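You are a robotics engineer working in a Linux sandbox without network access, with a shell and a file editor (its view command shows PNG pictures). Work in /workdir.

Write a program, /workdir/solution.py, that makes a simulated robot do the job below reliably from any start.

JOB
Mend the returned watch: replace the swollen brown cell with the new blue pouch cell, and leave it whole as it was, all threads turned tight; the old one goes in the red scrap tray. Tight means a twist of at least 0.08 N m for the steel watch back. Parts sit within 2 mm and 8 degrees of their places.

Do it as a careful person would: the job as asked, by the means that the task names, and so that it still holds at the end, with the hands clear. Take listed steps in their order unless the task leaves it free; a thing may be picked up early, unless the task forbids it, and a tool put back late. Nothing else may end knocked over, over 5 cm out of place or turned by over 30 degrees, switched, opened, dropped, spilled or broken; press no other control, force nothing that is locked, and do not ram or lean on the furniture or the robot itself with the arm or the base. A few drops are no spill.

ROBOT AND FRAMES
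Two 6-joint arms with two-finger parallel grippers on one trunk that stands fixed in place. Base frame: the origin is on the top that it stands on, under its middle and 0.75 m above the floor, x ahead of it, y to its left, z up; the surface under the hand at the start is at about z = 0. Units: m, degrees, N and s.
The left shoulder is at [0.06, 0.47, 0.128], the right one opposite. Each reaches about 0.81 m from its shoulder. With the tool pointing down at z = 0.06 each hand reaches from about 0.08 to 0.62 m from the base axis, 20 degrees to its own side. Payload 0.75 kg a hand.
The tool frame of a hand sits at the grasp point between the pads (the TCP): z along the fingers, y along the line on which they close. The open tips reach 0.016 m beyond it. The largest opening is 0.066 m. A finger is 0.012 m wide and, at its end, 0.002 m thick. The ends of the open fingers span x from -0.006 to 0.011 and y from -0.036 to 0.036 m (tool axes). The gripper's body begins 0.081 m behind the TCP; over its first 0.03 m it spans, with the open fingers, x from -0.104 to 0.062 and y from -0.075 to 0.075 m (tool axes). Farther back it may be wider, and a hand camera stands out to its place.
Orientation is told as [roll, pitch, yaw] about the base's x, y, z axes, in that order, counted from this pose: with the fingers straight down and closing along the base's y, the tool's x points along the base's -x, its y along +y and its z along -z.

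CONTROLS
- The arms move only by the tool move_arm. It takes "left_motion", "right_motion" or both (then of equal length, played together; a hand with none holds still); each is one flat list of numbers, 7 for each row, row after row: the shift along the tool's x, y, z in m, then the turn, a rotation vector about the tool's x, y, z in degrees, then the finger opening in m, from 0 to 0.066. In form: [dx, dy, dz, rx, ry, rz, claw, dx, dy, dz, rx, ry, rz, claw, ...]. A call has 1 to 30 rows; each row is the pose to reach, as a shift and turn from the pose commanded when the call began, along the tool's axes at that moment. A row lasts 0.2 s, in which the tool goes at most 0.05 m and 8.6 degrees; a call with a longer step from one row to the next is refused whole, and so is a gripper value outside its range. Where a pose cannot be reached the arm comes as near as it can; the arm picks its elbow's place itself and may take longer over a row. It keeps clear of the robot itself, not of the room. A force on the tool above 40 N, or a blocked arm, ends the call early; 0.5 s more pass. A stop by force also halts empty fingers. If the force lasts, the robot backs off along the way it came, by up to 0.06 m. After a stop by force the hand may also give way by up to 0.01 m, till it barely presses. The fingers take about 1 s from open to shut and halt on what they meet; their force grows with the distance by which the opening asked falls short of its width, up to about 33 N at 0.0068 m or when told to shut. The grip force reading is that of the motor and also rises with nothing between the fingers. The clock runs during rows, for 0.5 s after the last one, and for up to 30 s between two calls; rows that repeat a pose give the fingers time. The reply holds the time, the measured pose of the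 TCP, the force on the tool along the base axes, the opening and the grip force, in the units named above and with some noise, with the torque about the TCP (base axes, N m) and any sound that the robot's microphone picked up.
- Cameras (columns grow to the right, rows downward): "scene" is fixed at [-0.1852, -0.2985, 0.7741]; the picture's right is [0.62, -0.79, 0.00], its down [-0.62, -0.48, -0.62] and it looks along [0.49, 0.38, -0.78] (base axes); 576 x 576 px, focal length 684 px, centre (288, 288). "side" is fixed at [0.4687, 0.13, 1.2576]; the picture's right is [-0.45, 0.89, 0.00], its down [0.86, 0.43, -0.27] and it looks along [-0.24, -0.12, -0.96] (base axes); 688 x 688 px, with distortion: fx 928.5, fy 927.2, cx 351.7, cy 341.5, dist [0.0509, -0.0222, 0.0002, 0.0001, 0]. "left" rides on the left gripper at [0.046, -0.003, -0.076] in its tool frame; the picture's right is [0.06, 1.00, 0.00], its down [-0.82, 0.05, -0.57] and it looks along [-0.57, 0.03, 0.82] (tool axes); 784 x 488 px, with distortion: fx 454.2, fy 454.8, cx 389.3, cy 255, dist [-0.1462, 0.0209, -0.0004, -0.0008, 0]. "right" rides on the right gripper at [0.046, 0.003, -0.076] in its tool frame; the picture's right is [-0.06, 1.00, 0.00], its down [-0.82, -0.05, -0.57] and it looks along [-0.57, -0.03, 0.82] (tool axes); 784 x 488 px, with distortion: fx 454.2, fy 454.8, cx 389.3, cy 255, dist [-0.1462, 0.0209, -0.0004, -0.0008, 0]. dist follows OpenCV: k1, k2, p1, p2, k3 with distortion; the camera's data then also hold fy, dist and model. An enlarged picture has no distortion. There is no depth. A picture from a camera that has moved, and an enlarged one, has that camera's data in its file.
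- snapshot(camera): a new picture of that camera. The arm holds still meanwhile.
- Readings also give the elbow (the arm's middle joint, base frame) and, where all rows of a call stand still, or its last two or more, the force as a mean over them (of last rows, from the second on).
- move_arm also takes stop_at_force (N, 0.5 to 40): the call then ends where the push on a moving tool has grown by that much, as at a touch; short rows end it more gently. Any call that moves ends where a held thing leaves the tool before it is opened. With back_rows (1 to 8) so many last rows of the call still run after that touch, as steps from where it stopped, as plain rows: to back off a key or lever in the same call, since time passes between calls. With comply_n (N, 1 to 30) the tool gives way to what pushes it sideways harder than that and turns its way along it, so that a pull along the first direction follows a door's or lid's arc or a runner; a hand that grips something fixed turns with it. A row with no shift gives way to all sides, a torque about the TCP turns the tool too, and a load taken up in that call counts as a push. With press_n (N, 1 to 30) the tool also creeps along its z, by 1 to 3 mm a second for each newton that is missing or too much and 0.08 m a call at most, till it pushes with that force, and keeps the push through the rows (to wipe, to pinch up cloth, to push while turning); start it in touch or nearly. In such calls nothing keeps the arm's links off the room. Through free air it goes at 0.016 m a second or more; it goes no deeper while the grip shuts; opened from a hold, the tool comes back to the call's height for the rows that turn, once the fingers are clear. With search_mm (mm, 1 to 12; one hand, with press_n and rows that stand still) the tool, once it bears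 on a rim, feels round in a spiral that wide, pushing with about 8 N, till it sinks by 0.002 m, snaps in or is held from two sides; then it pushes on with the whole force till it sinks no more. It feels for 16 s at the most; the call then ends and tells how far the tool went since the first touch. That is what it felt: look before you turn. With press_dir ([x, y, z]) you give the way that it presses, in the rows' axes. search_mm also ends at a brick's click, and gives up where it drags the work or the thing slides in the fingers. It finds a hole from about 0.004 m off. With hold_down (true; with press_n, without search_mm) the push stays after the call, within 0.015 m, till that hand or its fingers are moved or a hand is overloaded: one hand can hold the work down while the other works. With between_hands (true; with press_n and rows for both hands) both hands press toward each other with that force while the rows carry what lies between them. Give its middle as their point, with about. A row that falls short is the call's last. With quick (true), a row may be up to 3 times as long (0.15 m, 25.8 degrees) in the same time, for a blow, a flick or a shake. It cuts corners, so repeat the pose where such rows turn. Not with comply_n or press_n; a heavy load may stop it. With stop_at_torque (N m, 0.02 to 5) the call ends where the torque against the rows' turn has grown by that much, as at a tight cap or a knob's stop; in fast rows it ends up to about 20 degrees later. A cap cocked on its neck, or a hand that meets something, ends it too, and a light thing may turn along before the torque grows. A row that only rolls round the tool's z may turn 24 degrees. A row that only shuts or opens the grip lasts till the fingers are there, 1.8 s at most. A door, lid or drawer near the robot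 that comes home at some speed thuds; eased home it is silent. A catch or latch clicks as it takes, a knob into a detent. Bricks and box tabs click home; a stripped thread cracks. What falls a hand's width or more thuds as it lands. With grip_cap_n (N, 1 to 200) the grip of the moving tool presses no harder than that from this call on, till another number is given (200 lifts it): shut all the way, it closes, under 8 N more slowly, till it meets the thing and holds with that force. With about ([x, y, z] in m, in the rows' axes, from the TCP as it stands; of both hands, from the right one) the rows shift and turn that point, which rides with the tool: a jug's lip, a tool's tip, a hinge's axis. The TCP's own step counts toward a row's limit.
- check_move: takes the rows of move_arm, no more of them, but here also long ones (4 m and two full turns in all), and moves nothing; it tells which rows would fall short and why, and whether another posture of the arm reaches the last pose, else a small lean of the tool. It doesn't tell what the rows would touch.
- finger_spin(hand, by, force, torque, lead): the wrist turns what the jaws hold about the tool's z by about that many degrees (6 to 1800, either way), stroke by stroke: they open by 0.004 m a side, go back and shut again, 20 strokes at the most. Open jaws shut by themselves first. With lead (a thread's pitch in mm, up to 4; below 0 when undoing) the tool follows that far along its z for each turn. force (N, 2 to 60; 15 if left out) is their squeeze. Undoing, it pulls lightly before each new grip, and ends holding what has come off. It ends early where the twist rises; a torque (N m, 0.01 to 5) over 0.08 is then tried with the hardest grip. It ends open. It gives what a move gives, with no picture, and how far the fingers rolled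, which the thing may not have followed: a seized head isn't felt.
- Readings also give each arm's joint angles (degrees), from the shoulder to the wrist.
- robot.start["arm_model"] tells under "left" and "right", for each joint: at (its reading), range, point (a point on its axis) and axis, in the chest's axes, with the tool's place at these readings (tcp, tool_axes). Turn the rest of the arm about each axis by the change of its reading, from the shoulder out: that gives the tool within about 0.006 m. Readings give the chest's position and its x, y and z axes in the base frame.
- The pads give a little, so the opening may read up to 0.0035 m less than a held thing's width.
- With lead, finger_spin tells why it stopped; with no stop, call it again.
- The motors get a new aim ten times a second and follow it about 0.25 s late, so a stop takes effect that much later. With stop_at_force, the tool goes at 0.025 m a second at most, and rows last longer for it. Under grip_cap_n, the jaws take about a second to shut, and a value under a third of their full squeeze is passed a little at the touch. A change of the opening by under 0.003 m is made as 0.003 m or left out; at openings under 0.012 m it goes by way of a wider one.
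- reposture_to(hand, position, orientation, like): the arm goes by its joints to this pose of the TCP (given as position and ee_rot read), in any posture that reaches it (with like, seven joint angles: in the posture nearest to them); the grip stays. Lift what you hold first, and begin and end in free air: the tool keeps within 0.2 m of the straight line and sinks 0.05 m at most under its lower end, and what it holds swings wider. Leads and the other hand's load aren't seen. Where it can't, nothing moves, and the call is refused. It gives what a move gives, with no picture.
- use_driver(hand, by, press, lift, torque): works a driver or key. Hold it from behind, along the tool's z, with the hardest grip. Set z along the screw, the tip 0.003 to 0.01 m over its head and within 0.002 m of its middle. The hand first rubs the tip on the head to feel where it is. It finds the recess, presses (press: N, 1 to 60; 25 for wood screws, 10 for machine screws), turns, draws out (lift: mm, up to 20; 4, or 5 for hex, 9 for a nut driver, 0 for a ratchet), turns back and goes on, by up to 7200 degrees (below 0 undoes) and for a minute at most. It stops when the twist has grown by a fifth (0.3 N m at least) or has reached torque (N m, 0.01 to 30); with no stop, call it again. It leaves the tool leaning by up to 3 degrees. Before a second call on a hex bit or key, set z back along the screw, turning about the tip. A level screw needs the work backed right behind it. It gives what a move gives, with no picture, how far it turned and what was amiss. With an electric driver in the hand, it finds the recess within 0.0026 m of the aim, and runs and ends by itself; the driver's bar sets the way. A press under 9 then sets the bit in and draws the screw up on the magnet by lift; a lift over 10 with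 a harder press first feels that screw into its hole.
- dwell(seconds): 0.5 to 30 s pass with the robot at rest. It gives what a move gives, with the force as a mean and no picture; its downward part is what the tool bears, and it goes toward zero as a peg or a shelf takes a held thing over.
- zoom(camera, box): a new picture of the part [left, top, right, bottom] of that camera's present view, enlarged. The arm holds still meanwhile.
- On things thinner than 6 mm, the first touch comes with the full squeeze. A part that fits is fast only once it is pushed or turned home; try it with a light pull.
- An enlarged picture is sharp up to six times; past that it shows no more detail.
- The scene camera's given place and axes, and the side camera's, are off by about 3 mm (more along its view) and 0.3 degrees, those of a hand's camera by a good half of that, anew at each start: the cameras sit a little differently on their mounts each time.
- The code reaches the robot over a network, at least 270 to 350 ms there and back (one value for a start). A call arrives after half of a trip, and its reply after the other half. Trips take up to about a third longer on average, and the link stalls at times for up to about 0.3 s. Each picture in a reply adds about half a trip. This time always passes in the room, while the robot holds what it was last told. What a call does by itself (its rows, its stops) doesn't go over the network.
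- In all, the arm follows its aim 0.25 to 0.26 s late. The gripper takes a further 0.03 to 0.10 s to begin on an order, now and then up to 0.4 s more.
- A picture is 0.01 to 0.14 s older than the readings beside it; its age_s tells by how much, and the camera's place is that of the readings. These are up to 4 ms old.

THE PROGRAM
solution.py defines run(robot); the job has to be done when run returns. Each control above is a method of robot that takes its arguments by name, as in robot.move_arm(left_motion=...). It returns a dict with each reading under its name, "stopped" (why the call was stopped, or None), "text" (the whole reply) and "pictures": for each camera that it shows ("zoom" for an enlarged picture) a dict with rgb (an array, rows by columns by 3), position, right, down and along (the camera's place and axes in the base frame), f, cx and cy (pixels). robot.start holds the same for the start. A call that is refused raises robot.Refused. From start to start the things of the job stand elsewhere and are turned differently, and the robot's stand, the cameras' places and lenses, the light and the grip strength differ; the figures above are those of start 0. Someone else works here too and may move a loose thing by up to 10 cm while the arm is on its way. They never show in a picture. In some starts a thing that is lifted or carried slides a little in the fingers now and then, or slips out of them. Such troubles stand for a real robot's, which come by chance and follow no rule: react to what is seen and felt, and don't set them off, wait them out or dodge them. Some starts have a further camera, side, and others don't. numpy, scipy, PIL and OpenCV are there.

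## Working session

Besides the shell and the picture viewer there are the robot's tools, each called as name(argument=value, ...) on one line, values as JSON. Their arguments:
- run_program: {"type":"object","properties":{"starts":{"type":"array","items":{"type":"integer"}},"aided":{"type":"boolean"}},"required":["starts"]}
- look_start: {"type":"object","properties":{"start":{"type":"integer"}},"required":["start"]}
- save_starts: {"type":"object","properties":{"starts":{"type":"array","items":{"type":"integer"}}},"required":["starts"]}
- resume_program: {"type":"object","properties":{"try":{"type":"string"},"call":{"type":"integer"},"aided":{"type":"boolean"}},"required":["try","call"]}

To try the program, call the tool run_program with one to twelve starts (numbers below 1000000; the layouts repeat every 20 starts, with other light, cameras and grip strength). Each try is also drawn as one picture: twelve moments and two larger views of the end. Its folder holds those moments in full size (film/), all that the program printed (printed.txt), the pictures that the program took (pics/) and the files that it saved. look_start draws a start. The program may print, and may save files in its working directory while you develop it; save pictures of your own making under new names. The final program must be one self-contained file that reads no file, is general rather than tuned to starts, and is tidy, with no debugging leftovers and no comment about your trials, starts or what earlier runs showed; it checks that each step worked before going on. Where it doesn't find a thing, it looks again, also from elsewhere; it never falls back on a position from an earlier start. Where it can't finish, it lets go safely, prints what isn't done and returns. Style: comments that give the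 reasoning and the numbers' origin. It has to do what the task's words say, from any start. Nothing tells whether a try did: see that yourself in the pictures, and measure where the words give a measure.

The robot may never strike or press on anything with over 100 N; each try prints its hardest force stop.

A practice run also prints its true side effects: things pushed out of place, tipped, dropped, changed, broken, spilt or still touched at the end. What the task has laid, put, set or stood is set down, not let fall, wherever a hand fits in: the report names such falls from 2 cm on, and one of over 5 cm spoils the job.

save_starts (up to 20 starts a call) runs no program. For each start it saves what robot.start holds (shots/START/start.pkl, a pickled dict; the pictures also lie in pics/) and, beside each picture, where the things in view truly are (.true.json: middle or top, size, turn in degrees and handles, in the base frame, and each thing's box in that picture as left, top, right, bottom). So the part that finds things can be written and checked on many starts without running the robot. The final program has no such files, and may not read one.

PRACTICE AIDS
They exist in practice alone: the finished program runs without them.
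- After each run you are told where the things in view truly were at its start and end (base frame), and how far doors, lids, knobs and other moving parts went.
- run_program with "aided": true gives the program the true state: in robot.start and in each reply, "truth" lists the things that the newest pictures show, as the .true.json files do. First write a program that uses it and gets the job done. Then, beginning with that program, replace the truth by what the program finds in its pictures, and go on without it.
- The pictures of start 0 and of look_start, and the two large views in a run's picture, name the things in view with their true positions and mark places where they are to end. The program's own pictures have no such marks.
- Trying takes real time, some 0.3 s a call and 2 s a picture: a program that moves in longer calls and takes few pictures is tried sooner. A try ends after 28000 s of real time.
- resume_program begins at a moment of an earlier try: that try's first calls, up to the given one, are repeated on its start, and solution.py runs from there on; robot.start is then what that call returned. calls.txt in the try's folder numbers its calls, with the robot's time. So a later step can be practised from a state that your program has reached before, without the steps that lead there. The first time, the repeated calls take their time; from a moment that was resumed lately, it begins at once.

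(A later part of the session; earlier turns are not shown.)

```bash
cd /workdir && cat src/c_shapes.py src/d_arm.py
```

```text
# ---------------------------------------------------------------- the things' shapes
# Each in its own frame: z up from its foot, x along its length.  The sizes were measured
# in close-ups from several sides; an edge's height is where the picture shows it, which on
# a rounded edge is a little short of the top or foot.

def holder_model(shut):
    """The bolted holder with the case in it, its two tabs along x."""
    model = Model()
    for x in 49, -49:
        tab = sides(25.95, 23.86, x)
        model.solid(tab, 0, 3).edge(tab, 2.5, WARM, -1, FAR).edge(tab, 2.2, WARM, -1, NEAR)
    model.block([oval(41.85)], 0.3, 7.15, WARM, -1).solid([oval(33)], 7, 14)
    for x, y in itertools.product((21.5, -21.5), (18.05, -18.05)):  # the pins that hold the case
        model.block([oval(2.84, x=x, y=y)], 14.1, 18.4, LIGHT, 1)
    if shut:  # the back, with its black window
        return model.solid([oval(23)], 19, 32).edge([oval(13.43)], 32.6, LIGHT, -1)
    model.solid([oval(23.5)], 14, 19).edge([oval(20.76)], 19.73, WARM, 1, NEAR)  # orange gasket
    model.solid([oval(19)], 20, 21).edge([oval(17.96)], 21.43, RED, 1)  # the red board
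    for x, y in itertools.product((11.5, -11.5), (9.5, -9.5)):  # the cell's corner guides
        model.solid(sides(5, 5, x, y), 21, 23.3)
    return model


def rest_model():
    """A blue plate with six white ribs."""
    model = Model().block(sides(170, 90), 1.1, 3.5, WARM, -1)
    for x, y in itertools.product((-56, 0, 56), (-22, 22)):
        model.block(sides(36.1, 12.2, x, y), 4.6, 12, WARM, 1)
    return model


def tray_model():
    """The straight stretches of the red tray's rim."""
    return Model().block(sides(139.2, 109.2, corner=16), 18.2, 22.2, SCARLET, 1)


def back_model():
    return Model().solid([oval(23)], 0, 12.5).edge([oval(13.43)], 13.3, LIGHT, -1)


def coil_model():
    """A winding of round copper wire on a black disc."""
    model = Model().block([oval(13.12)], 0.8, 2.2, LIGHT, -1)
    return model.block([oval(12.12)], 2.6, 2.8, WARM, 1)


def clip_model():
    """A white bridge with a peg for the coil."""
    bridge = sides(30.68, 12.12)
    model = Model().solid(bridge, 0, 6.4).edge(bridge, 6.42, LIGHT, 0, FAR)
    return model.edge(bridge, 6.0, LIGHT, 0, NEAR).edge([oval(2.19)], 9.07, LIGHT, 0)


def cell_model(new):
    """A white top with yellow ends, and on it a blue label or a brown stain."""
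    model = Model().solid(sides(24, 20), 0, 5)
    if new:
        return model.edge(sides(17.6, 16)[:2] + sides(14.24, 16.7), 5, WARM, -1)
    return model.edge(sides(17.28, 18)[:2], 5, WARM, -1).edge([oval(8.3, 9.4)], 5, WARM, 1)


TIP = np.array([3.0, 0.0, 16.1])  # the middle of the fingers' ends, in the tool's frame


def fingers_model():
    """The outlines that a hand's camera sees of its own open fingers: from where to where in
    the tool's frame, and which way is outward.  As for all models, z is turned up."""
    model = Model()
    for s in 1, -1:
        for a, b, outward in (((7.3, 32.9, 16.1), (-1.7, 32.9, 16.2), (0, -1, 1)),
                              ((-1.7, 32.9, 16.2), (-12.55, 35.9, -14), (-1, -1, 0)),
                              ((8.17, 35.1, 16), (14.16, 48.14, -14), (1, 0, 1))):
            a, b, outward = apply(DOWN, [a, b, outward]) * (1, s, 1)
            model.add(a + np.linspace(0.08, 0.92, 18)[:, None] * (b - a), outward,
                      (b - a) / norm(b - a), LIGHT, -1)
    return model


def finger_solids(opening):
    """What hides the camera's view at this opening: each finger and its slide."""
    finger = [(8.5, 0, 16.3), (-2, 0, 16.3), (8.5, 2.4, 16.3), (20, 27, -40), (-29, 7, -60),
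              (-29, 60, -60), (15, 60, -55)]
    slide = [(27, 4, -45), (27, 40, -45), (-20, 40, -60), (-20, 4, -60), (36, 3, -65), (36, 40, -65)]
    return [(np.array(corners) + (0, opening / 2, 0)) * (1, s, 1)
            for corners in (finger, slide) for s in (1, -1)]


# ---------------------------------------------------------------- moving an arm

JOINTS = [0, 1, 3, 4, 5, 6]  # the third of the seven readings belongs to no joint
OPEN = 66.0
CRUISE = 44.0  # fingertips' height on the way: a load clears the open watch (31) and rides low
FINE = np.array([0.3, 0.3, 0.5, 1.0, 1.0, 0.7])  # within what the seats allow
ROUGH = np.array([0.8, 0.8, 1.0, 1.5, 1.5, 2.0])


class Link:
    """The robot and its newest readings."""

    def __init__(self, robot):
        self.robot, self.readings, self.heard = robot, robot.start, []

    def call(self, control, **arguments):
        try:
            reply = getattr(self.robot, control)(**arguments)
        except self.robot.Refused as why:
            raise Trouble(f'{control} was refused: {why}') from why
        if 'clock' in reply:
            self.readings = reply
        self.heard += [line for line in reply['text'].splitlines() if line.startswith('heard')]
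        return reply

    def picture(self, camera, box=None):
        reply = (self.call('snapshot', camera=camera) if box is None
                 else self.call('zoom', camera=camera, box=[int(side) for side in box]))
        return View.of(reply['pictures'][camera if box is None else 'zoom'])


class Chain:
    """An arm's kinematics, from the model that the robot gives."""

    def __init__(self, model, chest):
        self.zero = np.array(model['at'])[JOINTS]
        self.limits = np.array(model['range'])[JOINTS]
        self.points = 1e3 * (np.array(model['point'])[JOINTS] + chest)
        axes = np.array(model['axis'])[JOINTS]
        self.axes = axes / norm(axes, axis=1, keepdims=True)
        self.tool = pose(1e3 * (np.array(model['tcp']) + chest),
                         Rotation.from_matrix(np.transpose(model['tool_axes'])).as_rotvec(degrees=True))

    def forward(self, q):
        """The tool's pose at the joint angles q, and its Jacobian (per degree)."""
        turns = Rotation.from_rotvec(self.axes * (q - self.zero)[:, None], degrees=True).as_matrix()
        T, points, axes = np.eye(4), [], []
        for R, point, axis in zip(turns, self.points, self.axes):
            points.append(apply(T, point))
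            axes.append(T[:3, :3] @ axis)
            T = T @ np.block([[R, (point - R @ point)[:, None]], [np.zeros((1, 3)), 1]])
        T = T @ self.tool
        return T, np.c_[np.radians(np.cross(axes, T[:3, 3] - np.array(points))), axes].T

    def inverse(self, T, q):
        for _ in range(40):
            now, J = self.forward(q)
            miss = gap(now, T)
            if np.abs(miss).max() < 1e-3:
                break
            step = np.linalg.solve(J.T @ J + 1e-4 * np.eye(6), J.T @ miss)
            q = q + step * min(1, 20 / np.abs(step).max())
        return q


class Arm:
    """Brings the arm's reading to a pose in spite of soft joints and friction.

    A joint follows its command by a lead of `sag + way * band`, way being the sign of its
    motion; inside that band it sticks.  What the load and the day add to the usual figures
    is learnt by a small Kalman filter per joint, from each move in free air."""

    def __init__(self, link, side):
        self.link, self.side = link, side
        start = link.robot.start
        self.chain = Chain(start['arm_model'][side], start['chest position'])
        self.shoulder = self.chain.points[1]
        self.aim, self.claw = self.reading(), OPEN  # the robot counts rows from the last command
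        self.learnt = np.zeros((6, 2))
        self.doubt = np.array([np.diag([0.3, band / 5]) ** 2 for band in self.friction(self.aim)[:, 1]])

    def friction(self, T):
        """Sag and band of each joint in degrees, as measured in slow moves to and fro.  At the
        shoulder both grow with the arm's weight, that is with its reach."""
        reach = norm(T[:2, 3] - self.shoulder[:2])
        usual = np.c_[(0, 0.14 - 0.0031 * reach, -0.42, 0, 0, 0),
                      (0.17, 0.36 + 0.0015 * reach, 0.42, 0.12, 0.12, 0.15)]
        return usual + self.learnt

    def take_command(self):
        """The first command isn't told, so give one that is known: the pose as it is read."""
        self.aim = self.reading()
        self.link.call('reposture_to', hand=self.side, position=list(self.value('position')),
                       orientation=list(self.value('ee_rot')), like=list(self.value('joint angles')))

    def value(self, name):
        return self.link.readings[f'{self.side}_{name}']

    def reading(self):
        turn = Rotation.from_euler('xyz', self.value('ee_rot'), degrees=True).as_rotvec(degrees=True)
        return pose(1e3 * np.array(self.value('position')), turn) @ DOWN

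    def joints(self):
        """The position is read ten times as finely as the angles, so they are taken from it."""
        return self.chain.inverse(self.reading(), np.array(self.value('joint angles'))[JOINTS])

    def send(self, aims, **options):
        """Command the poses in turn.  Returns why the robot stopped early, if it did."""
        rows = []
        for last, aim in zip([self.aim] + aims, aims):
            step = gap(last, aim)  # a row may go 50 mm and 8.6 degrees
            count = int(max(norm(step[:3]) / 45, norm(step[3:]) / 8.2)) + 1
            rows += [between(last, aim, (k + 1) / count) for k in range(count)]
        for first in range(0, len(rows), 30):
            part = rows[first:first + 30]
            steps = [gap(np.eye(4), inv(self.aim) @ aim) for aim in part]
            motion = [float(v) for s in steps for v in (*s[:3] / 1e3, *s[3:], self.claw / 1e3)]
            stopped = self.link.call('move_arm', **{f'{self.side}_motion': motion}, **options)['stopped']
            self.aim = self.reading() if stopped else pose(part[-1][:3, 3], turn_of(part[-1]))
            if stopped:
                return stopped
        return None

    def play(self, path, free=True):
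        """Follow a path of joint angles, one a row.  free: nothing is touched on the way."""
        here = mark = turned = self.joints()
        way, aims = np.zeros(6), []
        for q in path:
            moving = np.abs(q - mark) > 0.03
            turned = np.where(moving & (np.sign(q - mark) != way), mark, turned)
            way, mark = np.where(moving, np.sign(q - mark), way), np.where(moving, q, mark)
            sag, band = self.friction(self.chain.forward(q)[0]).T
            if len(path) > 1 and not aims:  # take up the slack first, so that all start together
                aims.append(self.chain.forward(here + sag + way * band)[0])
            aims.append(self.chain.forward(q + sag + way * band)[0])
        self.send(aims + aims[-1:] * 2)
        if free:
            self.learn(turned, way)

    def learn(self, before, way):
        q = self.joints()
        leads = self.chain.inverse(self.aim, q) - q
        self.doubt[:, 0, 0] += 0.03 ** 2 + (0.006 * np.abs(q - before).max()) ** 2
        for j, (lead, (sag, band), doubt) in enumerate(zip(leads, self.friction(self.reading()), self.doubt)):
            slid = way[j] * (q[j] - before[j]) > 0.2 + 0.1 * band
            if slid or abs(lead - sag) > band:  # else it stuck inside its band, which tells nothing
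                h = np.array([1, way[j] if slid else np.sign(lead - sag)])
                gain = doubt @ h / (h @ doubt @ h + 0.15 ** 2)
                self.learnt[j] += gain * np.clip(lead - h @ (sag, band), -0.6, 0.6)
                doubt -= np.outer(gain, h @ doubt)

    def clear(self, T):
        """The pose, moved outward if need be.  With the hand high and near the shoulder the
        elbow swings back over the bench's edge, where a wall may stand; this keeps it to
        about 100 mm."""
        out = T[:2, 3] - self.shoulder[:2]
        least = np.interp(apply(T, TIP)[2], (CRUISE + 15, 120), (140, 260))
        return flat(*out * max(least / norm(out) - 1, 0)) @ T

    def glide(self, goal, speed, free=True):
        """A straight line, in legs of 70 mm or degrees after each of which the error is mended."""
        start = self.reading()
        whole = gap(start, goal)
        legs = int(max(norm(whole[:3]), norm(whole[3:])) / 70) + 1
        for leg in range(legs):
            now, end = self.reading(), self.clear(between(start, goal, (leg + 1) / legs))
            step, path = gap(now, end), [self.joints()]
            rows = int(max(norm(step[:3]) / (0.2 * speed), norm(step[3:]) / 6)) + 1
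            for row in range(rows):
                path.append(self.chain.inverse(between(now, end, (row + 1) / rows), path[-1]))
            self.play(path[1:], free)

    def nudge(self, goal, within, free):
        """One small correction.  Shoulder and elbow have the widest bands and so the coarsest
        steps; they are left alone where the other joints come near enough by themselves."""
        q = self.joints()
        now, J = self.chain.forward(q)
        miss, plans = gap(now, goal) / within, []
        for still, cost in ((), 0.7), ((1,), 0.2), ((2,), 0.5), ((1, 2), 0.0):
            A = J * ~np.isin(range(6), still) / within[:, None]
            step = np.linalg.lstsq(A, miss, rcond=None)[0]
            plans.append((cost + norm(miss - A @ step) ** 2, step))
        self.play([q + min(plans, key=lambda plan: plan[0])[1]], free)

    def settle(self, goal, within, tries, free):
        """Tells whether it came near enough: `within`, or after so many tries thrice that."""
        for tried in range(tries + 4):
            miss = gap(self.reading(), goal)
            if (np.abs(miss) <= within * (1 if tried < tries else 3)).all():
                return True
            if norm(miss[:3]) > 3 or norm(miss[3:]) > 4:
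                self.glide(goal, np.clip(2 * norm(miss[:3]), 15, 60), free)
            else:
                self.nudge(goal, within, free)
        return False

    def slack(self):
        """The command under which the arm stays where it is and pushes on nothing."""
        return self.chain.forward(self.joints() + self.friction(self.reading())[:, 0])[0]


class Hand(Arm):
    """An arm with its fingers and camera.  Its pose T is the reading, with the lean and the
    height corrected by the last level thing that the camera saw."""

    def __init__(self, link, side):
        super().__init__(link, side)
        self.lens = View.of(link.robot.start['pictures'][side])
        self.mount = self.told_mount = inv(self.reading()) @ self.lens.pose
        self.knows_fingers = False
        self.lean, self.rise = np.eye(4), 0.0
        self.held = None

    def corrected(self, read):
        T = self.lean @ read
        T[:3, 3] = read[:3, 3] + (0, 0, self.rise)
        return T

    def as_read(self, T):
        read = inv(self.lean) @ T
        read[:3, 3] = T[:3, 3] - (0, 0, self.rise)
        return read

    @property
    def T(self):
        return self.corrected(self.reading())

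    @property
    def opening(self):
        return 1e3 * self.value('grip_width')

    def send(self, aims, **options):
        stopped = super().send(aims, **options)
        part = self.held
        if part and (self.opening < part.width - 5 or 'left the tool' in (stopped or '')):
            self.held = None
            part.lose()
            raise Trouble(f'the {part.name} has left the fingers')
        if stopped and not ('stop_at_torque' in options and 'torque' in stopped):
            raise Trouble(f'the {self.side} hand was stopped: {stopped}')
        return stopped

    def grip(self, opening, force=None):
        self.send([self.slack()])
        self.claw = opening
        self.send([self.aim], **({'grip_cap_n': force} if force else {}))

    def release(self, opening):
        self.held = None
        self.grip(opening)

    def go(self, goal, within=FINE, tries=8, free=True):
        return self.settle(self.as_read(goal), within, tries, free)

    def move(self, goal, speed=100, free=True):
        self.glide(self.as_read(goal), speed, free)

    def rise_to(self, height):
        lack = height - apply(self.T, TIP)[2]
        if lack > 3:
            self.move(above(self.T, lack), 50)

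    def cross(self, goal, height=CRUISE):
        """Bring the fingertips to that height over the goal: up first, then level, then down."""
        def at(T, z):
            return above(T, z - apply(T, TIP)[2])

        level = max(height, apply(self.T, TIP)[2])
        self.rise_to(height)
        start, end = at(self.T, level), at(goal, level)
        turn = heading(end) - heading(start)
        if abs(turn) > 150:  # the short way round might cross the wrist's stop
            middle = start @ flat(yaw=-turn / 2)
            middle[:3, 3] = (start[:3, 3] + end[:3, 3]) / 2
            self.move(middle)
        if level > height + 10:
            self.move(end, 150)
        self.move(at(goal, height))

    def roll(self, by, step, **options):
        """Turn the wrist alone, anticlockwise from above, `step` degrees a row."""
        rows = int(np.ceil(abs(by) / step))
        return self.send([self.aim @ flat(yaw=-by * min(k + 1, rows) / rows) for k in range(rows + 1)],
                         **options)

    def bearing(self, T):
        return np.degrees(np.arctan2(*(T[:2, 3] - self.shoulder[:2])[::-1]))

    def strain(self, T):
        """How far the wrist is rolled at this pose.  It is endless where the elbow would be
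        nearly straight, a joint near its stop, or the hand turned back toward the mast."""
        mirror = -np.sign(self.shoulder[1])  # the left arm counts its turns the other way
        own, bearing = mirror * heading(T), mirror * self.bearing(T)
        q = self.chain.inverse(T, np.array([bearing, 10, 80, 0, 90, wrapped(bearing - own)]))
        inside = (q > self.chain.limits[:, 0] + 5).all() and (q < self.chain.limits[:, 1] - 5).all()
        met = norm(gap(self.chain.forward(q)[0], T)) < 1
        return abs(q[5]) if -100 <= own <= 150 and inside and met and q[2] > 48 else np.inf

    def picture(self, centre=None, radius=0.0):
        """A picture, enlarged on a level circle round a point, with the fingers masked."""
        box = None
        if centre is not None:
            ring = np.c_[oval(radius)[0], np.zeros(len(oval(radius)[0]))] + centre
            uv, size = self.lens.pixels(apply(inv(self.T @ self.mount), ring)), self.lens.size
            low, high = np.clip(uv.min(0), 0, size), np.clip(uv.max(0), 0, size)
            span = size * np.clip(((high - low) / size).max(), 0.2, 1)
            low = np.clip((low + high - span) / 2, 0, size - span)
            box = (*low, *(low + span))
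        view = self.link.picture(self.side, box)
        view.read = view.pose @ inv(self.told_mount)
        view.pose = self.corrected(view.read) @ self.mount
        view.hidden = view.cover([apply(inv(self.mount), s) for s in finger_solids(self.opening)])
        return view

    def find_fingers(self):
        """The camera sits some mm off its told place: see where the open fingers really are."""
        view = self.picture(apply(self.T, (0, 0, 10)), 52)
        view.hidden[:] = 0
        guesses = [inv(self.told_mount) @ DOWN @ flat(z=lift) for lift in (-3, 0, 3)]
        fit = locate(view, fingers_model(), guesses, 6, [0], (3, 3, 3, 0.17, 0.17, 0.17))[0]
        self.knows_fingers = fit.share > 0.7
        if self.knows_fingers:
            self.mount = DOWN @ inv(fit.X)

    def level_by(self, view, X):
        """X, in this view, stands level on the bench: correct the hand's pose by that, and
        return where it stands."""
        self.lean = levelling(view.pose @ X) @ self.lean
        self.rise -= (self.corrected(view.read) @ self.mount @ X)[2, 3]
        view.pose = self.corrected(view.read) @ self.mount
        return view.pose @ X


def heading(T):
    """Where a downward hand faces; its camera is on the other side."""
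    return yaw_of(T @ DOWN)


def tips_at(x, y, z, yaw, pitch=0.0):
    """The tool's pose with the fingertips at a point, pitched to point outward."""
    return flat(x, y, z, yaw) @ pose(turn=(0, -pitch, 0)) @ DOWN @ pose(-TIP)
```

```bash
cd /workdir && sed -n 1,420p src/e_job.py
```

```text
# ---------------------------------------------------------------- the job

class Thing:
    """Something with a pose that is kept relative to what carries it: a site, a hand or,
    with None, the bench."""

    def __init__(self, name, model, period):
        self.name, self.model, self.period = name, model, period  # it looks alike every `period`
        self.on, self.local = None, None

    @property
    def T(self):
        return self.local if self.on is None else self.on.T @ self.local

    def lies(self, on, T):
        self.on, self.local = on, T if on is None else inv(on.T) @ T

    def named_alike(self, T):
        """A new pose of it, with its ends named as near as can be to how they were."""
        return T @ flat(yaw=180 * round(wrapped(yaw_of(self.T) - yaw_of(T)) / 180))

    def turns(self, about=None):
        """The turns to try in a picture: a few about the expected one, or all there are."""
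        if not self.period:
            return [0]
        return np.arange(-about, about + 1, 6) if about is not None else np.arange(-self.period, 0, 6)


class Part(Thing):
    """A piece of the watch.
    seat: height of its foot in the watch.  catch: how far above that it meets its guides.
    perch: how far above it the part stays till it is pressed or screwed home.
    width, opening, force: across the grip, of the fingers before it, and of the grip.
    tips: height of the fingertips over its foot.  yaws: of the hand against the part."""

    def __init__(self, name, model, period, *, seat, catch, width, opening, force, tips, yaws, perch=0.0):
        super().__init__(name, model, period)
        self.seat, self.catch, self.perch = flat(z=seat), catch, perch
        self.width, self.opening, self.force, self.tips, self.yaws = width, opening, force, tips, yaws
        self.lost = False

    def lose(self):
        self.lies(None, self.T)
        self.lost = True

    def solids(self):
        return [apply(self.T, solid) for solid in self.model.solids]


RIB = 12.0  # the ribs' top
TRAY_FLOOR = 4.0
THREAD_START = 20.9  # the back's foot there
STROKE = (-30.0, 90.0)  # the hand's headings at the ends of a stroke on the back


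class Job:
    def __init__(self, robot):
        self.link = Link(robot)
        self.right, self.left = Hand(self.link, 'right'), Hand(self.link, 'left')
        self.working = None  # the one hand that is over the bench
        self.watch = Thing('watch', holder_model(shut=True), 180)
        self.rest = Thing('parts rest', rest_model(), 180)
        self.tray = Thing('scrap tray', tray_model(), 180)
        # The cells are taken by their long sides, between the corner guides; the coil across
        # the clip, where the fingers have room; the clip by its ends, hard enough to pull it.
        cell = dict(seat=21.43, catch=2.0, width=20, opening=28, force=8, tips=1.3, yaws=(180, 0))
        self.old = Part('swollen cell', cell_model(new=False), 180, **cell)
        self.new = Part('new cell', cell_model(new=True), 180, **cell)
        self.clip = Part('clip', clip_model(), 180, seat=21.43, catch=5.0, width=30.6, opening=39,
                         force=200, tips=3.0, yaws=(90, -90), perch=1.35)
        self.coil = Part('coil', coil_model(), 0, seat=27.9, catch=2.6, width=26, opening=36,
                         force=8, tips=-0.7, yaws=(180, 0))
        self.back = Part('back', back_model(), 0, seat=19.3, catch=5.3, width=46, opening=58,
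                         force=20, tips=6.1, yaws=(90, -90), perch=2.4)
        self.parts = [self.old, self.new, self.clip, self.coil, self.back]
        self.shut_height, self.strokes = None, 0

    # -------- seeing

    def sight(self, hand, site, view, reach, first=False):
        """Fit the site in this view, and with it level the hand.  Tells whether it is there."""
        fingers = view.hidden
        near = [p for p in self.parts if p.on in (site, hand)]
        view.hidden = fingers | view.cover([apply(inv(view.pose), s) for p in near for s in p.solids()])
        X = inv(view.pose) @ site.T
        fits = []
        if not first:
            fits += locate(view, site.model, [X], min(reach, 10), [0], (3, 3, 3, 0.6, 0.6, 1.5))
        if first or reach > 10 and fits[0].share < 0.8:
            # Before a hand has seen anything it may be 10 mm and 6 degrees off.
            doubt = (10, 10, 10, 4, 4, 5) if first else (5, 5, 4, 1, 1, 4)
            guesses = [X @ flat(z=lift) for lift in (-7, 0, 7)]
            fits += locate(view, site.model, guesses, reach, site.turns(18), doubt, 8)
        view.hidden = fingers
        fit = max(fits, key=lambda fit: fit.merit)
        if fit.share < 0.65 or fit.count < 25:
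            return False
        site.local = hand.level_by(view, fit.X)
        return True

    def spot(self, view, part, reach, about=6):
        """The part's pose in this view, near where it is thought to be; or None."""
        X = inv(view.pose) @ part.T
        doubt = (3, 3, 3, 4, 4, 6 if part.period else 0.01)
        fit = locate(view, part.model, [X], reach, part.turns(about), doubt)[0]
        if fit.share < 0.62 or fit.weakest < 0.25 or fit.count < 30:
            return None
        return view.pose @ fit.X

    def arrive(self, hand, site):
        """From travelling height, make sure of a site; someone may have moved it."""
        view = hand.picture()
        if not self.sight(hand, site, view, 70):
            print(f'the {site.name} is not where it was')
            self.find_site(hand, site)
            raise Trouble(f'the {site.name} has been found again')
        return view

    def look(self, hand, site, part):
        """One close picture of a part and of the site under it."""
        view = hand.picture(part.T[:3, 3], 90 if site is self.tray else 0.6 * site.model.radius if site else 30)
        if site and not self.sight(hand, site, view, 5):
            self.arrive(hand, site)
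            view = hand.picture()
        T = self.spot(view, part, 7)
        if T is None and part.on is hand:  # it may have slid far round in the fingers
            T = self.spot(view, part, 15, 18)
        if T is None:
            if part.on is not hand:
                part.lose()
            raise Trouble(f'the {part.name} is not where it should be')
        if part.on is hand:
            part.local = inv(hand.corrected(view.read)) @ T
        else:
            part.lies(site, T)

    def suggestions(self, site):
        """Where the fixed cameras see the site within the arms' reach, the best first."""
        found = []
        for camera in {'scene', 'side'} & set(self.link.robot.start['pictures']):
            view = self.link.picture(camera)
            tiles = [inv(view.pose) @ flat(x, y) for x in (80, 280) for y in (-300, -100, 100, 300)]
            fit = locate(view, site.model, tiles, 100, site.turns(), (5, 5, 3, 0.5, 0.5, 5))[0]
            found += [(fit.share, view.pose @ fit.X)] * (fit.share > 0.45)
        for _, T in sorted(found, key=lambda hit: -hit[0]):
            yield flat(*T[:2, 3], 0, yaw_of(T))

    def overlook(self, hand, x, y, height):
        """Put the hand where its camera has that point just ahead of the fingertips: before
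        it, or beside it where that would be too near the shoulder."""
        yaw = hand.bearing(flat(x, y))
        if norm((x, y) - hand.shoulder[:2]) < 260 + 0.3 * height:
            yaw += 90 * np.sign(hand.shoulder[1])
        for back in 0.3 * height, 0.3 * height + 40, 0.3 * height + 80:
            goal = hand.clear(flat(x, y, 0, yaw) @ tips_at(-back, 0, height, 0))
            if hand.strain(goal) < np.inf:
                hand.cross(goal, height)
                return True
        return False

    def guesses(self, hand, site):
        """Where to try for a site: where it was, where the fixed cameras see it, the same with
        the arm out of their way, and where the hand sees it along the middle of the bench."""
        if site.local is not None:
            yield site.T
        yield from self.suggestions(site)
        if hand.held:
            hand.cross(tips_at(*self.watch.T[:2, 3], 0, heading(hand.T)))
        else:
            self.park(hand)
        yield from self.suggestions(site)
        for y in np.sign(hand.shoulder[1]) * np.array([250, 120, -10]):
            if self.overlook(hand, 160, y, CRUISE if hand.held else 200):
                view = hand.picture()
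                tiles = [inv(view.pose) @ flat(x, y) for x in (70, 250)]
                fit = locate(view, site.model, tiles, 100, site.turns(), (10, 10, 10, 4, 4, 5), 8)[0]
                if fit.share > 0.45:
                    T = view.pose @ fit.X
                    yield flat(*T[:2, 3], 0, yaw_of(T))

    def find_site(self, hand, site):
        for guess in self.guesses(hand, site):
            site.local = guess if site.local is None else site.named_alike(guess)
            if self.overlook(hand, *guess[:2, 3], CRUISE if hand.held else 120):
                if not hand.knows_fingers and hand.opening > OPEN - 1:
                    hand.find_fingers()
                if self.sight(hand, site, hand.picture(), 50, first=True):
                    return
        raise Stuck(f'the {site.name} is not to be seen')

    def site_under(self, T):
        for site, size in (self.watch, (42, 42)), (self.rest, (85, 45)), (self.tray, (65, 50)):
            if (np.abs(apply(inv(site.T), T[:3, 3])[:2]) < size).all():
                return site
        return None

    def find_part(self, part):
        """Look for a part round where it was last seen."""
        last = part.T[:2, 3]
        rings = [last + 80 * np.array([np.cos(a), np.sin(a)]) for a in np.radians(range(0, 360, 60))]
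        for x, y in [last] + rings:
            hand = self.use(self.left if y > 90 else self.right)
            hand.rise_to(CRUISE)
            hand.grip(OPEN)
            if not self.overlook(hand, x, y, 80):
                continue
            view = hand.picture()
            for site in sorted((self.watch, self.rest, self.tray), key=lambda s: norm(s.T[:2, 3] - (x, y)))[:1]:
                self.sight(hand, site, view, 20)
            guesses = [inv(view.pose) @ flat(x, y, z) for z in (0, 10, 20)]
            fit = locate(view, part.model, guesses, 55, part.turns(), (5, 5, 6, 10, 10, 8), 8)[0]
            if fit.share > 0.62 and fit.weakest > 0.25 and fit.count > 30:
                T = part.named_alike(view.pose @ fit.X)
                part.lies(self.site_under(T), T)
                part.lost = False
                if part is self.new:
                    self.read_label(hand)
                return
        raise Stuck(f'the {part.name} is not to be seen')

    def find_new_cell(self, hand):
        view = hand.picture(self.rest.T[:3, 3], 90)
        self.sight(hand, self.rest, view, 5)
        guesses = [inv(view.pose) @ self.rest.T @ flat(x, 0, RIB) for x in (-56, 0, 56)]
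        fit = locate(view, self.new.model, guesses, 35, self.new.turns(), (3, 3, 1, 2, 2, 6), 4)[0]
        if fit.share > 0.62 and fit.weakest > 0.25:
            self.new.lies(self.rest, view.pose @ fit.X)
            self.read_label(hand)
        else:
            self.new.local, self.new.lost = self.rest.T, True

    def read_label(self, hand):
        """Name the new cell's ends so that its print will read as the leaflet shows it: of the
        two lines of white print on the blue label, the longer one lies toward -y."""
        view = hand.picture(self.new.T[:3, 3], 20)
        T = self.spot(view, self.new, 5)
        if T is not None:
            ends = np.array([(s * x, y, 5) for s in (1, -1) for x in np.linspace(3.6, 5.2, 9)
                             for y in np.linspace(-3.4, -1.0, 9)])
            whiteness = []
            for turn in 0, 180:
                u, v = view.pixels(apply(inv(view.pose) @ T @ flat(yaw=turn), ends)).round().astype(int).T
                whiteness.append(view.planes[LIGHT][v, u].mean())
            self.whiteness = whiteness
            self.new.lies(self.new.on, T @ flat(yaw=180 * np.argmax(whiteness)))

    # -------- carrying

    def park(self, hand):
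        """Out beside its own shoulder, clear of the bench, the cameras and the other hand."""
        hand.cross(tips_at(320, hand.shoulder[1], 0, 0), 200)

    def use(self, hand):
        if self.working not in (None, hand):
            self.park(self.working)
        self.working = hand
        return hand

    def grip_on(self, part, yaw, pitch=0.0):
        """The tool's pose in the part's frame.  A pitched fingertip, 10 mm wide, hangs lower.
        The back is held on the wrist's own axis, so that a roll turns it in its thread."""
        grip = tips_at(0, 0, part.tips + 5 * np.sin(np.radians(pitch)), yaw, pitch)
        return grip @ flat(TIP[0]) if part is self.back else grip

    def choose(self, part, goals):
        """A hand and a grip that reach both the part and one of the goals; pitching the hand
        outward lengthens its reach by 35 mm for each 10 degrees."""
        for pitch, hand in itertools.product((0, 10, 20), (self.right, self.left)):
            grips = [self.grip_on(part, yaw, pitch) for yaw in part.yaws]
            strains = [hand.strain(part.T @ grip) + min(hand.strain(goal @ grip) for goal in goals)
                       for grip in grips]
            if min(strains) < np.inf:
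                return hand, grips[np.argmin(strains)]
        raise Stuck(f'no hand reaches the {part.name} and its place')

    def straddle(self, hand, part, grip):
        """Bring the open fingers round the part."""
        def goal(lift=0.0):
            T = part.T
            if tilt_of(T) < 4:  # it lies level; less than that is the fit's own error
                T = flat(*T[:3, 3], yaw_of(T))
            return above(T @ grip, lift)

        hand.cross(goal())
        hand.grip(part.opening)
        if part.on:
            self.arrive(hand, part.on)
        hand.go(goal(14), ROUGH, 2)
        self.look(hand, part.on, part)
        hand.go(goal(6), ROUGH)
        self.look(hand, part.on, part)
        if not hand.go(goal(), tries=5, free=False):
            raise Trouble(f'the fingers do not get round the {part.name}')

    def clasp(self, hand, part):
        hand.grip(0, part.force)
        if abs(hand.opening - part.width + 1) > 3:  # the pads give, so it reads up to 3.5 less
            hand.grip(part.opening)
            raise Trouble(f'the fingers have missed the {part.name}')
        part.lies(hand, part.T)
        hand.held = part

    def pull(self, hand, lifts):
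        """Lift what is held.  The arm is a spring of about 1.1 N/mm, so a part that sits tight
        is pulled the harder the higher the lift.  Tells whether it came."""
        start = hand.T
        for lift in lifts:
            hand.move(above(start, lift), 20, free=False)
            if hand.T[2, 3] > start[2, 3] + 5:
                return True
        hand.go(start, tries=3, free=False)
        return False

    def take(self, part, goals):
        hand, grip = self.choose(part, goals)
        site = part.on
        self.straddle(self.use(hand), part, grip)
        self.clasp(hand, part)
        if not self.pull(hand, (14, 22, 29, 35)):
            part.lies(site, part.T)
            hand.release(part.opening)
            raise Trouble(f'the {part.name} does not come')
        return hand

    def lower(self, hand, part, site, spot):
        """Bring the held part down onto a spot of the site.  In the watch it is lined up just
        over its guides, and a picture must show it between them; else it goes up again."""
        def goal(lift):
            return above(site.T @ spot, lift) @ inv(part.local)

        hand.cross(goal(0))
        self.arrive(hand, site)
        if site is self.tray:  # its rim is out of sight from inside it, so feel for its floor
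            hand.move(goal(8), 40)
            return hand.move(goal(-3), 15, free=False)
        hand.go(goal(part.catch + 6), ROUGH, 3)
        self.look(hand, site, part)
        if site is not self.watch:
            return hand.go(goal(0.2), ROUGH, 3, free=False)
        for _ in range(4):
            for _ in range(3):
                hand.go(goal(part.catch + 1.2))
                self.look(hand, site, part)
                if (np.abs(gap(hand.T, goal(part.catch + 1.2))) < 1.5 * FINE * (1, 1, 2, 1, 1, 1)).all():
                    break
            hand.go(goal(part.perch + 0.2), tries=3, free=False)
            self.look(hand, site, part)
            if self.sits(part, site, spot):
                return
            hand.move(above(hand.T, part.catch + 2), 15, free=False)
        raise Trouble(f'the {part.name} does not go in')

    def put(self, hand, part, site, spot):
        self.lower(hand, part, site, spot)
        part.lies(site, part.T)
        hand.release(part.opening)
        hand.move(above(hand.T, 10), 20)
        if site is self.tray:
            hand.rise_to(CRUISE)
        self.look(hand, site, part)

    def sits(self, part, site, spot):
        T = inv(site.T) @ part.T
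        off = gap(spot, T)
        if site is self.tray:  # anywhere on its floor
            return (np.abs(T[:2, 3]) < (55, 40)).all() and off[2] < 12
        if site is self.rest:
            return norm(off[:2]) < 4 and tilt_of(T) < 8
        turned = abs(wrapped(off[5], part.period)) if part.period else 0
        return norm(off[:2]) < 1.2 and off[2] < 1.2 + part.perch and turned < 4 and tilt_of(T) < 4

    def bring(self, part, site, spots):
        """Move a part to one of the spots of a site."""
        if part.lost:
            self.find_part(part)
        if part.on is site and any(self.sits(part, site, spot) for spot in spots):
            return
        hand = part.on if isinstance(part.on, Hand) else self.take(part, [site.T @ s for s in spots])
        spot = min(spots, key=lambda spot: hand.strain(site.T @ spot @ inv(part.local)))
        self.put(hand, part, site, spot)
        if not self.sits(part, site, spot):
            raise Trouble(f'the {part.name} does not sit right')

    def lay_aside(self, part):
        """Onto free ribs of the rest: the back over two, the coil on one, and the clip astride
        one, its bridge being 5 mm over its feet."""
        others = [p.local[:2, 3] for p in self.parts if p.on is self.rest and p is not part]
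        places = [(x, y) for x in (0, 50, -50) for y in (22, -22)]
        if part is self.back:
            places = [(56, 0), (-56, 0), (0, 0)]
        x, y = max((p for p in places if all(norm(p - other) > 40 for other in others)),
                   key=lambda p: norm(apply(self.rest.T, (*p, 0)) - self.right.shoulder))
        z, yaw = RIB - 5 * (part is self.clip), 0 if part is self.coil else 90
        self.bring(part, self.rest, [flat(x, y, z, yaw + turn) for turn in (0, 180)])

    # -------- the steps

    def survey(self):
        for hand in self.left, self.right:
            hand.take_command()
            hand.move(flat(min(240 - hand.T[0, 3], 0)) @ hand.T)  # back from the leaflet
            self.park(hand)
            hand.find_fingers()
        self.find_site(self.use(self.left), self.tray)
        self.find_site(self.use(self.right), self.rest)
        self.find_new_cell(self.right)
        self.find_site(self.right, self.watch)
        for part in self.old, self.clip, self.coil, self.back:
            part.on, part.local = self.watch, part.seat
        self.watch.model = holder_model(shut=False)

    def over_back(self, yaw):
        return flat(*self.watch.T[:2, 3], self.back.seat[2, 3]) @ self.grip_on(self.back, yaw)

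    def unscrew(self):
        hand, back = self.right, self.back
        if back.lost:
            self.find_part(back)
        if back.on is not self.watch or norm(back.local[:2, 3]) > 2:
            return
```

```bash
cd /workdir && sed -n 421,900p src/e_job.py; cat src/z_hooks.py
```

```text
        self.straddle(self.use(hand), back, self.grip_on(back, STROKE[0] - yaw_of(back.T)))
        self.shut_height = self.shut_height or back.local[2, 3]
        hand.grip(0, 200)
        hand.roll(10, 2)  # this breaks it loose; so short a slip would do no harm
        while self.strokes < 10:
            if hand.roll(STROKE[1] - heading(hand.T), 6, stop_at_torque=0.2):
                raise Trouble('the back sticks in its thread')
            self.strokes += 1
            if self.strokes >= 5:  # the thread is a turn and a half long
                back.lies(hand, flat(*back.T[:2, 3], THREAD_START, heading(hand.T) - back.yaws[0]))
                hand.held = back
                if self.pull(hand, (14,)):
                    return
                back.lies(self.watch, back.T)
            hand.release(back.opening)
            hand.roll(STROKE[0] - STROKE[1], 8)
            hand.go(self.over_back(STROKE[0]), FINE * (2, 2, 2, 1, 1, 4))
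            hand.grip(0, back.force)
        raise Stuck('the back does not come off')

    def press_clip(self):
        """Two fingertips, one on each side of the peg, push ever harder till it is home."""
        hand, clip = self.use(self.right), self.clip
        for depth in 10, 16, 22, 28, 28:
            bridge = flat(*clip.T[:3, 3], yaw_of(clip.T)) @ tips_at(0, 0, 6.42, 90)
            hand.grip(16)
            hand.go(above(bridge, 4), ROUGH)
            hand.go(above(bridge, 1.5))
            hand.move(above(bridge, -depth), 20, free=False)
            hand.send([hand.slack()])
            hand.move(above(bridge, 6), 20)
            hand.grip(clip.opening)
            self.look(hand, self.watch, clip)
            # It snaps as it takes.  Unheard, only the hardest push is trusted.
            snapped = self.link.heard and 'snap' in self.link.heard[-1]
            if clip.local[2, 3] < clip.seat[2, 3] + 0.8 and (snapped or depth == 28):
                return
        raise Trouble('the clip does not go home')

    def twist(self, hand):
        """The torque against turning clockwise, as a mean of three readings."""
        readings = []
        for _ in range(3):
            hand.send([hand.aim])
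            readings.append(hand.value('ft_torque')[2])
        return np.mean(readings)

    def screw_on(self):
        back = self.back
        start = back.seat @ flat(yaw=STROKE[1] - back.yaws[0] - yaw_of(self.watch.T))
        if back.lost:
            self.find_part(back)
        hand = back.on if isinstance(back.on, Hand) else self.take(back, [self.watch.T @ start])
        self.lower(hand, back, self.watch, start)
        hand.move(above(self.watch.T @ start, -1) @ inv(back.local), 10, free=False)
        back.lies(self.watch, self.watch.T @ back.seat)
        hand.held = None
        for stroke in range(9):
            stopped = hand.roll(STROKE[0] - STROKE[1], 4.2, stop_at_torque=0.12)
            hand.release(back.opening)
            if stopped:
                break
            hand.roll(STROKE[1] - STROKE[0], 8)
            hand.go(self.over_back(STROKE[1]), FINE * (2, 2, 2, 1, 1, 4))
            hand.grip(0, back.force)
        hand.release(back.opening)
        self.look(hand, self.watch, back)
        if abs(back.local[2, 3] - self.shut_height) > 0.5:
            raise Stuck('the back does not go down its thread')

    def tighten(self):
        hand, back = self.right, self.back
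        hand.go(self.over_back(heading(hand.T)) @ flat(-TIP[0]), FINE * (2, 2, 2, 1, 1, 4))
        hand.grip(0, 200)
        for _ in range(25):
            hand.send([hand.aim @ flat(TIP[0], yaw=0.8) @ flat(-TIP[0])] * 2)
            twist = self.twist(hand)
            if twist > 0.22:
                break
        hand.claw = back.opening
        hand.send([hand.aim])
        if twist <= 0.22:
            raise Trouble('the back does not get tight')
        print(f'the back is tight at {twist:.2f} N m')

    def steps(self):
        watch, tray = self.watch, self.tray
        return [
            ('find the watch, the rest and the tray', self.survey),
            ('unscrew the back', self.unscrew),
            ('lay the back aside', lambda: self.lay_aside(self.back)),
            ('take out the coil', lambda: self.lay_aside(self.coil)),
            ('take out the clip', lambda: self.lay_aside(self.clip)),
            ('put the swollen cell in the tray',
             lambda: self.bring(self.old, tray, [flat(z=TRAY_FLOOR, yaw=a) for a in (0, 90, 180, 270)])),
            ('put in the new cell', lambda: self.bring(self.new, watch, [self.new.seat])),
            ('put back the clip', lambda: self.bring(self.clip, watch, [self.clip.seat])),
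            ('press the clip home', self.press_clip),
            ('put back the coil', lambda: self.bring(self.coil, watch, [self.coil.seat])),
            ('screw on the back', self.screw_on),
            ('tighten the back', self.tighten)]

    def mend(self):
        steps = self.steps()
        try:
            while steps:
                for _ in range(6):
                    try:
                        steps[0][1]()
                        break
                    except Trouble as why:
                        print(f'{steps[0][0]}: {why}')
                        for hand in self.right, self.left:
                            if hand.claw == 0 and not hand.held:
                                hand.claw = min(hand.opening + 10, OPEN)
                                hand.send([hand.slack()] * 4)
                else:
                    raise Stuck('six tries have failed')
                steps.pop(0)
        except Stuck as why:
            print(f'Giving up: {why}.  Not done: {"; ".join(name for name, _ in steps)}.')
        else:
            print('The watch is mended.')
        if self.working:
            self.working.release(OPEN)
            self.working.cross(self.working.T, 120)


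def run(robot):
    Job(robot).mend()


# ======== development hooks
import pickle, time, sys, functools, traceback, os
np.set_printoptions(precision=2, suppress=True, linewidth=200)
_LOG = None; _JOB = None; _N = [0]; _REC = []
def _log(*a):
    t = _JOB.link.readings['clock'] if _JOB else 0
    _LOG.write('%6.1f ' % t + ' '.join(str(x) for x in a) + '\n'); _LOG.flush()
_print = print
def print(*a):
    _print(*a); _log('PRINT', *a)
def _wrap(cls, name, before=None, after=None):
    f = getattr(cls, name)
    @functools.wraps(f)
    def g(self, *a, **k):
        if before: before(self, *a, **k)
        r = f(self, *a, **k)
        if after: after(self, r, *a, **k)
        return r
    setattr(cls, name, g)
def _nm(a): return [getattr(x, 'name', getattr(x, 'side', None)) for x in a if hasattr(x, 'name') or hasattr(x, 'side')]
def _p(T): return '%s %s' % (T[:3, 3], turn_of(T))
_NAMES = {}
_locate = locate
def locate(view, model, guesses, reach, turns, doubt, tries=4):
    t0 = time.process_time(); fits = _locate(view, model, guesses, reach, turns, doubt, tries); f = fits[0]
    name = next((t.name for t in [_JOB.watch, _JOB.rest, _JOB.tray] + _JOB.parts if t.model is model), 'other')
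    g = guesses[len(guesses) // 2]
    _log('   fit', 'pic%d' % getattr(view, 'n', -1), name, 'r%g share %.2f n%d weak %.2f' % (reach, f.share, f.count, f.weakest), 'off', gap(np.eye(4), inv(g) @ f.X), 'next %.2f' % (fits[1].share if len(fits) > 1 else 0), '%.1fs' % (time.process_time() - t0))
    im = getattr(view, 'im', None)
    if im is None: im = view.im = view.rgb.copy()
    for u in model.seen(view, f.X)[1]: cv2.circle(im, tuple((u * 16).astype(int)), 20, (0, 255, 0) if f.share > .62 else (255, 0, 255), -1, cv2.LINE_AA, 4)
    cv2.imwrite('o%03d.jpg' % getattr(view, 'n', 0), im[..., ::-1], [1, 80])
    return fits
def _pic(self, v, *a):
    _N[0] += 1; v.n = _N[0]
_wrap(Link, 'picture', after=_pic)
def _hpic(self, v, *a):
    pickle.dump(dict(jpg=cv2.imencode('.jpg', v.rgb, [1, 95])[1], focal=v.focal, centre=v.centre, dist=v.dist, pose=v.pose, mount=self.mount, opening=self.opening, things={t.name: t.T for t in [_JOB.watch, _JOB.rest, _JOB.tray] + _JOB.parts if t.local is not None}), open('v%03d.pkl' % v.n, 'wb'))
_wrap(Hand, 'picture', after=_hpic)
def _call(self, r, control, **k):
    if control == 'move_arm':
        s = 'left' if 'left_motion' in k else 'right'
        ex = ' | '.join(l for l in r['text'].split('\n') if not l.startswith(('left_', 'right_', 'chest', 'clock')) and l.strip())
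        ex = ' | '.join(l for l in ex.split(' | ') if 'joints allow' not in l and 'stops so far' not in l)
        if ex: _log('   TEXT', ex[:200])
_wrap(Link, 'call', after=_call)
def _sent(self, r, *a, **k):
    q = self.joints(); _REC.append(dict(t=self.link.readings['clock'], side=self.side, q=q, lead=self.chain.inverse(self.aim, q) - q, J=self.chain.forward(q)[1], F=self.value('contact_force'), M=self.value('ft_torque'), fr=self.friction(self.reading()), w=self.opening))
_wrap(Arm, 'send', after=_sent)
def _b(self, *a, **k): self._n0 = len(_REC)
_wrap(Hand, 'go', _b, lambda self, r, goal, *a, **k: _log('  go', len(_REC) - self._n0, 'err', gap(goal, self.T), 'tipz %.1f' % apply(self.T, TIP)[2], 'F', self.value('contact_force')))
_wrap(Hand, 'move', None, lambda self, r, goal, *a, **k: _log('  move', self.side[0], self.T[:3, 3].round(), 'err', gap(goal, self.T)[:3], 'F', self.value('contact_force'), 'sag', self.learnt[:3, 0], self.learnt[:3, 1]))
_wrap(Hand, 'grip', None, lambda self, r, *a, **k: _log('  grip', a, 'w %.1f f %.1f' % (self.opening, self.value('grasp_force'))))
_wrap(Hand, 'roll', None, lambda self, r, *a, **k: _log('  roll', a, 'head %.0f w %.1f' % (heading(self.T), self.opening), self.value('contact_force'), self.value('ft_torque')))
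_wrap(Job, 'look', None, lambda self, r, hand, site, part: _log('  look', part.name, 'in site', _p(inv(site.T) @ part.T) if site else _p(part.T), 'in hand ' + _p(DOWN @ pose(-TIP) @ part.local) if part.on is hand else ''))
_wrap(Job, 'read_label', None, lambda self, r, hand: _log('  label', getattr(self, 'whiteness', None), 'yaw %.0f' % yaw_of(self.new.T)))
_wrap(Job, 'twist', None, lambda self, r, hand: _log('  twist %.3f' % r))
for _n in 'survey unscrew take put press_clip screw_on tighten find_site find_part park'.split():
    _wrap(Job, _n, (lambda n: lambda self, *a, **k: _log(n.upper(), *_nm(a), 'real %.0f' % (time.time() - _T0)))(_n))
def run(robot):
    global _LOG, _JOB, _T0
    _T0 = time.time(); _LOG = open('log.txt', 'w')
    _JOB = Job(robot)
    try: _JOB.mend()
    except Exception: _log(traceback.format_exc()); raise
    finally: pickle.dump(_REC, open('rec.pkl', 'wb')); _log('END real %.0f' % (time.time() - _T0))
```

```bash
cd /workdir && cat dev/q2.py dev/cal.py dev/why.sh dev/st.py; ls; ls runs 2>/dev/null | tail -30
```

```text
from cal import *
for d,n,site in ('027_start204',37,'parts rest'),('027_start219',37,'parts rest'),('027_start211',63,'watch'):
    v=load('runs/'+d,n); th=v.p['things']; M={'coil':coil_model(),'clip':clip_model(),'back':back_model(),'new cell':cell_model(True)}
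    v.hidden=v.hidden|v.cover([apply(inv(v.pose)@th[k],s) for k,m in M.items() for s in m.solids])
    X=inv(v.pose)@th[site]; f=locate(v,rest_model() if site!='watch' else holder_model(False),[X],10,[0],(3,3,3,.6,.6,1.5))[0]; print(f.share,f.count,gap(np.eye(4),inv(X)@f.X))
import sys,pickle,glob,re; sys.path.insert(0,'dev')
from prog import *
np.set_printoptions(precision=2,suppress=True,linewidth=200)
def load(d,n):
    p=pickle.load(open(f'{d}/v{n:03d}.pkl','rb')); v=View(cv2.imdecode(p['jpg'],1),p['focal'],p['centre'],p['dist']); v.pose=p['pose']
    v.hidden=v.cover([apply(inv(p['mount']),s) for s in finger_solids(p['opening'])]); v.p=p; return v
def looks(runs):
  for d in sorted(sum([glob.glob(f'runs/{a}_*') for a in runs],[])):
    L=open(d+'/log.txt').read().split('\n'); sec=None; seen={}
    for i,l in enumerate(L):
        m=re.match(r'\s*[\d.]+ (TAKE|PUT|UNSCREW|PRESS_CLIP|SCREW_ON) (.*?) ?real',l)
        if m: sec=m.group(1)+' '+m.group(2).replace('right ','').replace('left ',''); seen[sec]=seen.get(sec,0)+1; sec+=str(seen[sec])
        if ' look ' in l: yield d,int(re.search(r'pic(\d+)',L[i-1]).group(1)),sec,'in hand' in l
def anchor(v,name,model,parts):
    f=v.hidden; v.hidden=f|v.cover([apply(inv(v.pose)@T,s) for m,T in parts for s in m.solids])
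    fit=locate(v,model,[inv(v.pose)@v.p['things'][name]],5,[0],(2,2,2,.5,.5,1),3)[0]; v.hidden=f; return fit
if __name__=='__main__':
  W,R=holder_model(False),rest_model()
  M={'coil':coil_model(),'clip':clip_model(),'back':back_model(),'swollen cell':cell_model(False),'new cell':cell_model(True)}
  cases={'TAKE coil1':('coil','watch',27.9),'TAKE coil2':('coil','parts rest',12),'TAKE clip1':('clip','watch',21.43),'TAKE clip2':('clip','parts rest',7),'UNSCREW 1':('back','watch',19.3),'TAKE swollen cell1':('swollen cell','watch',21.43),'TAKE new cell1':('new cell','parts rest',12),'PUT back parts rest1':('back','parts rest',12)}
  out={}
  for d,n,sec,held in looks(sys.argv[1:]):
    if sec not in cases or held: continue
    name,site,z=cases[sec]; v=load(d,n); m=M[name]; T=v.p['things'][name]
    S=anchor(v,site,W if site=='watch' else R,[(m,T)]).X
    X=S@inv(v.p['things'][site])@T
    fit=locate(v,m,[X],7,[0],(3,3,3,4,4,6 if name not in('coil','back') else .01))[0]; free=inv(S)@fit.X
    # level and at its true height, free in x, y, yaw
    f=refine(v,m,S@flat(*free[:2,3],z,yaw_of(free)),(3,3,.001,.001,.001,6 if name not in('coil','back') else .01),10); loc=inv(S)@f.X
    e,uv,nr=m.seen(v,f.X); sh,tr=nearest_edges(v,e,uv,nr,5)
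    k=((v.pixels(apply(f.X,e['point']+.1*e['normal']))-uv)*nr).sum(1)*10
    o=out.setdefault(sec,dict(z=[],xy=[],xyf=[],g={})); o['z'].append(free[2,3]-z); o['xy'].append(loc[:2,3]); o['xyf'].append(free[:2,3])
    for g in np.unique(e['number']):
        s=(e['number']==g)&(tr>.3)
        if s.sum()>3: o['g'].setdefault(g,[]).append(np.median(sh[s]/k[s]))
  for sec,o in out.items():
    print('%-22s dz %.2f sd %.2f'%(sec,np.median(o['z']),np.std(o['z'])), 'xy',np.median(o['xy'],0),'free',np.median(o['xyf'],0),{int(g):round(float(np.median(r)),2) for g,r in o['g'].items()})
#!/bin/bash
# why.sh run_start before after [nth]: log around the nth PRINT
f=runs/$1/log.txt; n=$(grep -n PRINT $f | sed -n ${4:-1}p | cut -d: -f1); echo "== $1"
sed -n $((n-$2)),$((n+$3))p $f | sed 's/ sag .*//; s/ next .*//; s/  */ /g' | cut -c1-150
import sys,re,glob,numpy as np
np.set_printoptions(precision=2,suppress=True,linewidth=220)
num=r'-?\d+\.?\d*(?:e-?\d+)?'
rows={}
for d in sorted(sum([glob.glob(f'runs/{a}_*') for a in sys.argv[1:]],[])):
    sec=None; seen={}
    L=open(d+'/log.txt').read().split('\n'); sh=None
    for i,l in enumerate(L):
        m=re.match(r'\s*[\d.]+ (TAKE|PUT|UNSCREW|PRESS_CLIP|SCREW_ON) (.*?) ?real',l)
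        if m: sec=m.group(1)+' '+m.group(2).replace('right ','').replace('left ',''); seen[sec]=seen.get(sec,0)+1; sec+=str(seen[sec])
        m=re.search(r'share ([\d.]+) n(\d+) weak ([\d.]+)',l)
        if m: sh=float(m.group(1))
        if ' look ' in l:
            v=[float(x) for x in re.findall(num,l.split('site')[1])]
            rows.setdefault(sec,{})[d[-3:]]=v+[sh]
for sec,r in rows.items():
    if len(r)<3: continue
    print(sec); 
    print('   z   ',' '.join('%5.2f'%v[2] for v in r.values()))
    if 'watch' in sec or 'PRESS' in sec or 'SCREW' in sec or sec.endswith('1') and 'TAKE' in sec and 'new' not in sec: print('   xy  ',' '.join('%5.2f'%np.hypot(*v[:2]) for v in r.values()))
    print('   shr ',' '.join('%5.2f'%v[-1] for v in r.values()))
__pycache__
build.sh
dev
hist
pics
runs
shots
solution.py
src
start0
v
022_start5
023_start1
023_start11
023_start9
024_start14
025_start14
025_start2
025_start7
026_start100
026_start101
026_start102
026_start103
026_start105
026_start106
026_start107
026_start109
026_start112
026_start114
027_start204
027_start206
027_start208
027_start209
027_start210
027_start211
027_start212
027_start213
027_start215
027_start216
027_start218
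027_start219
```

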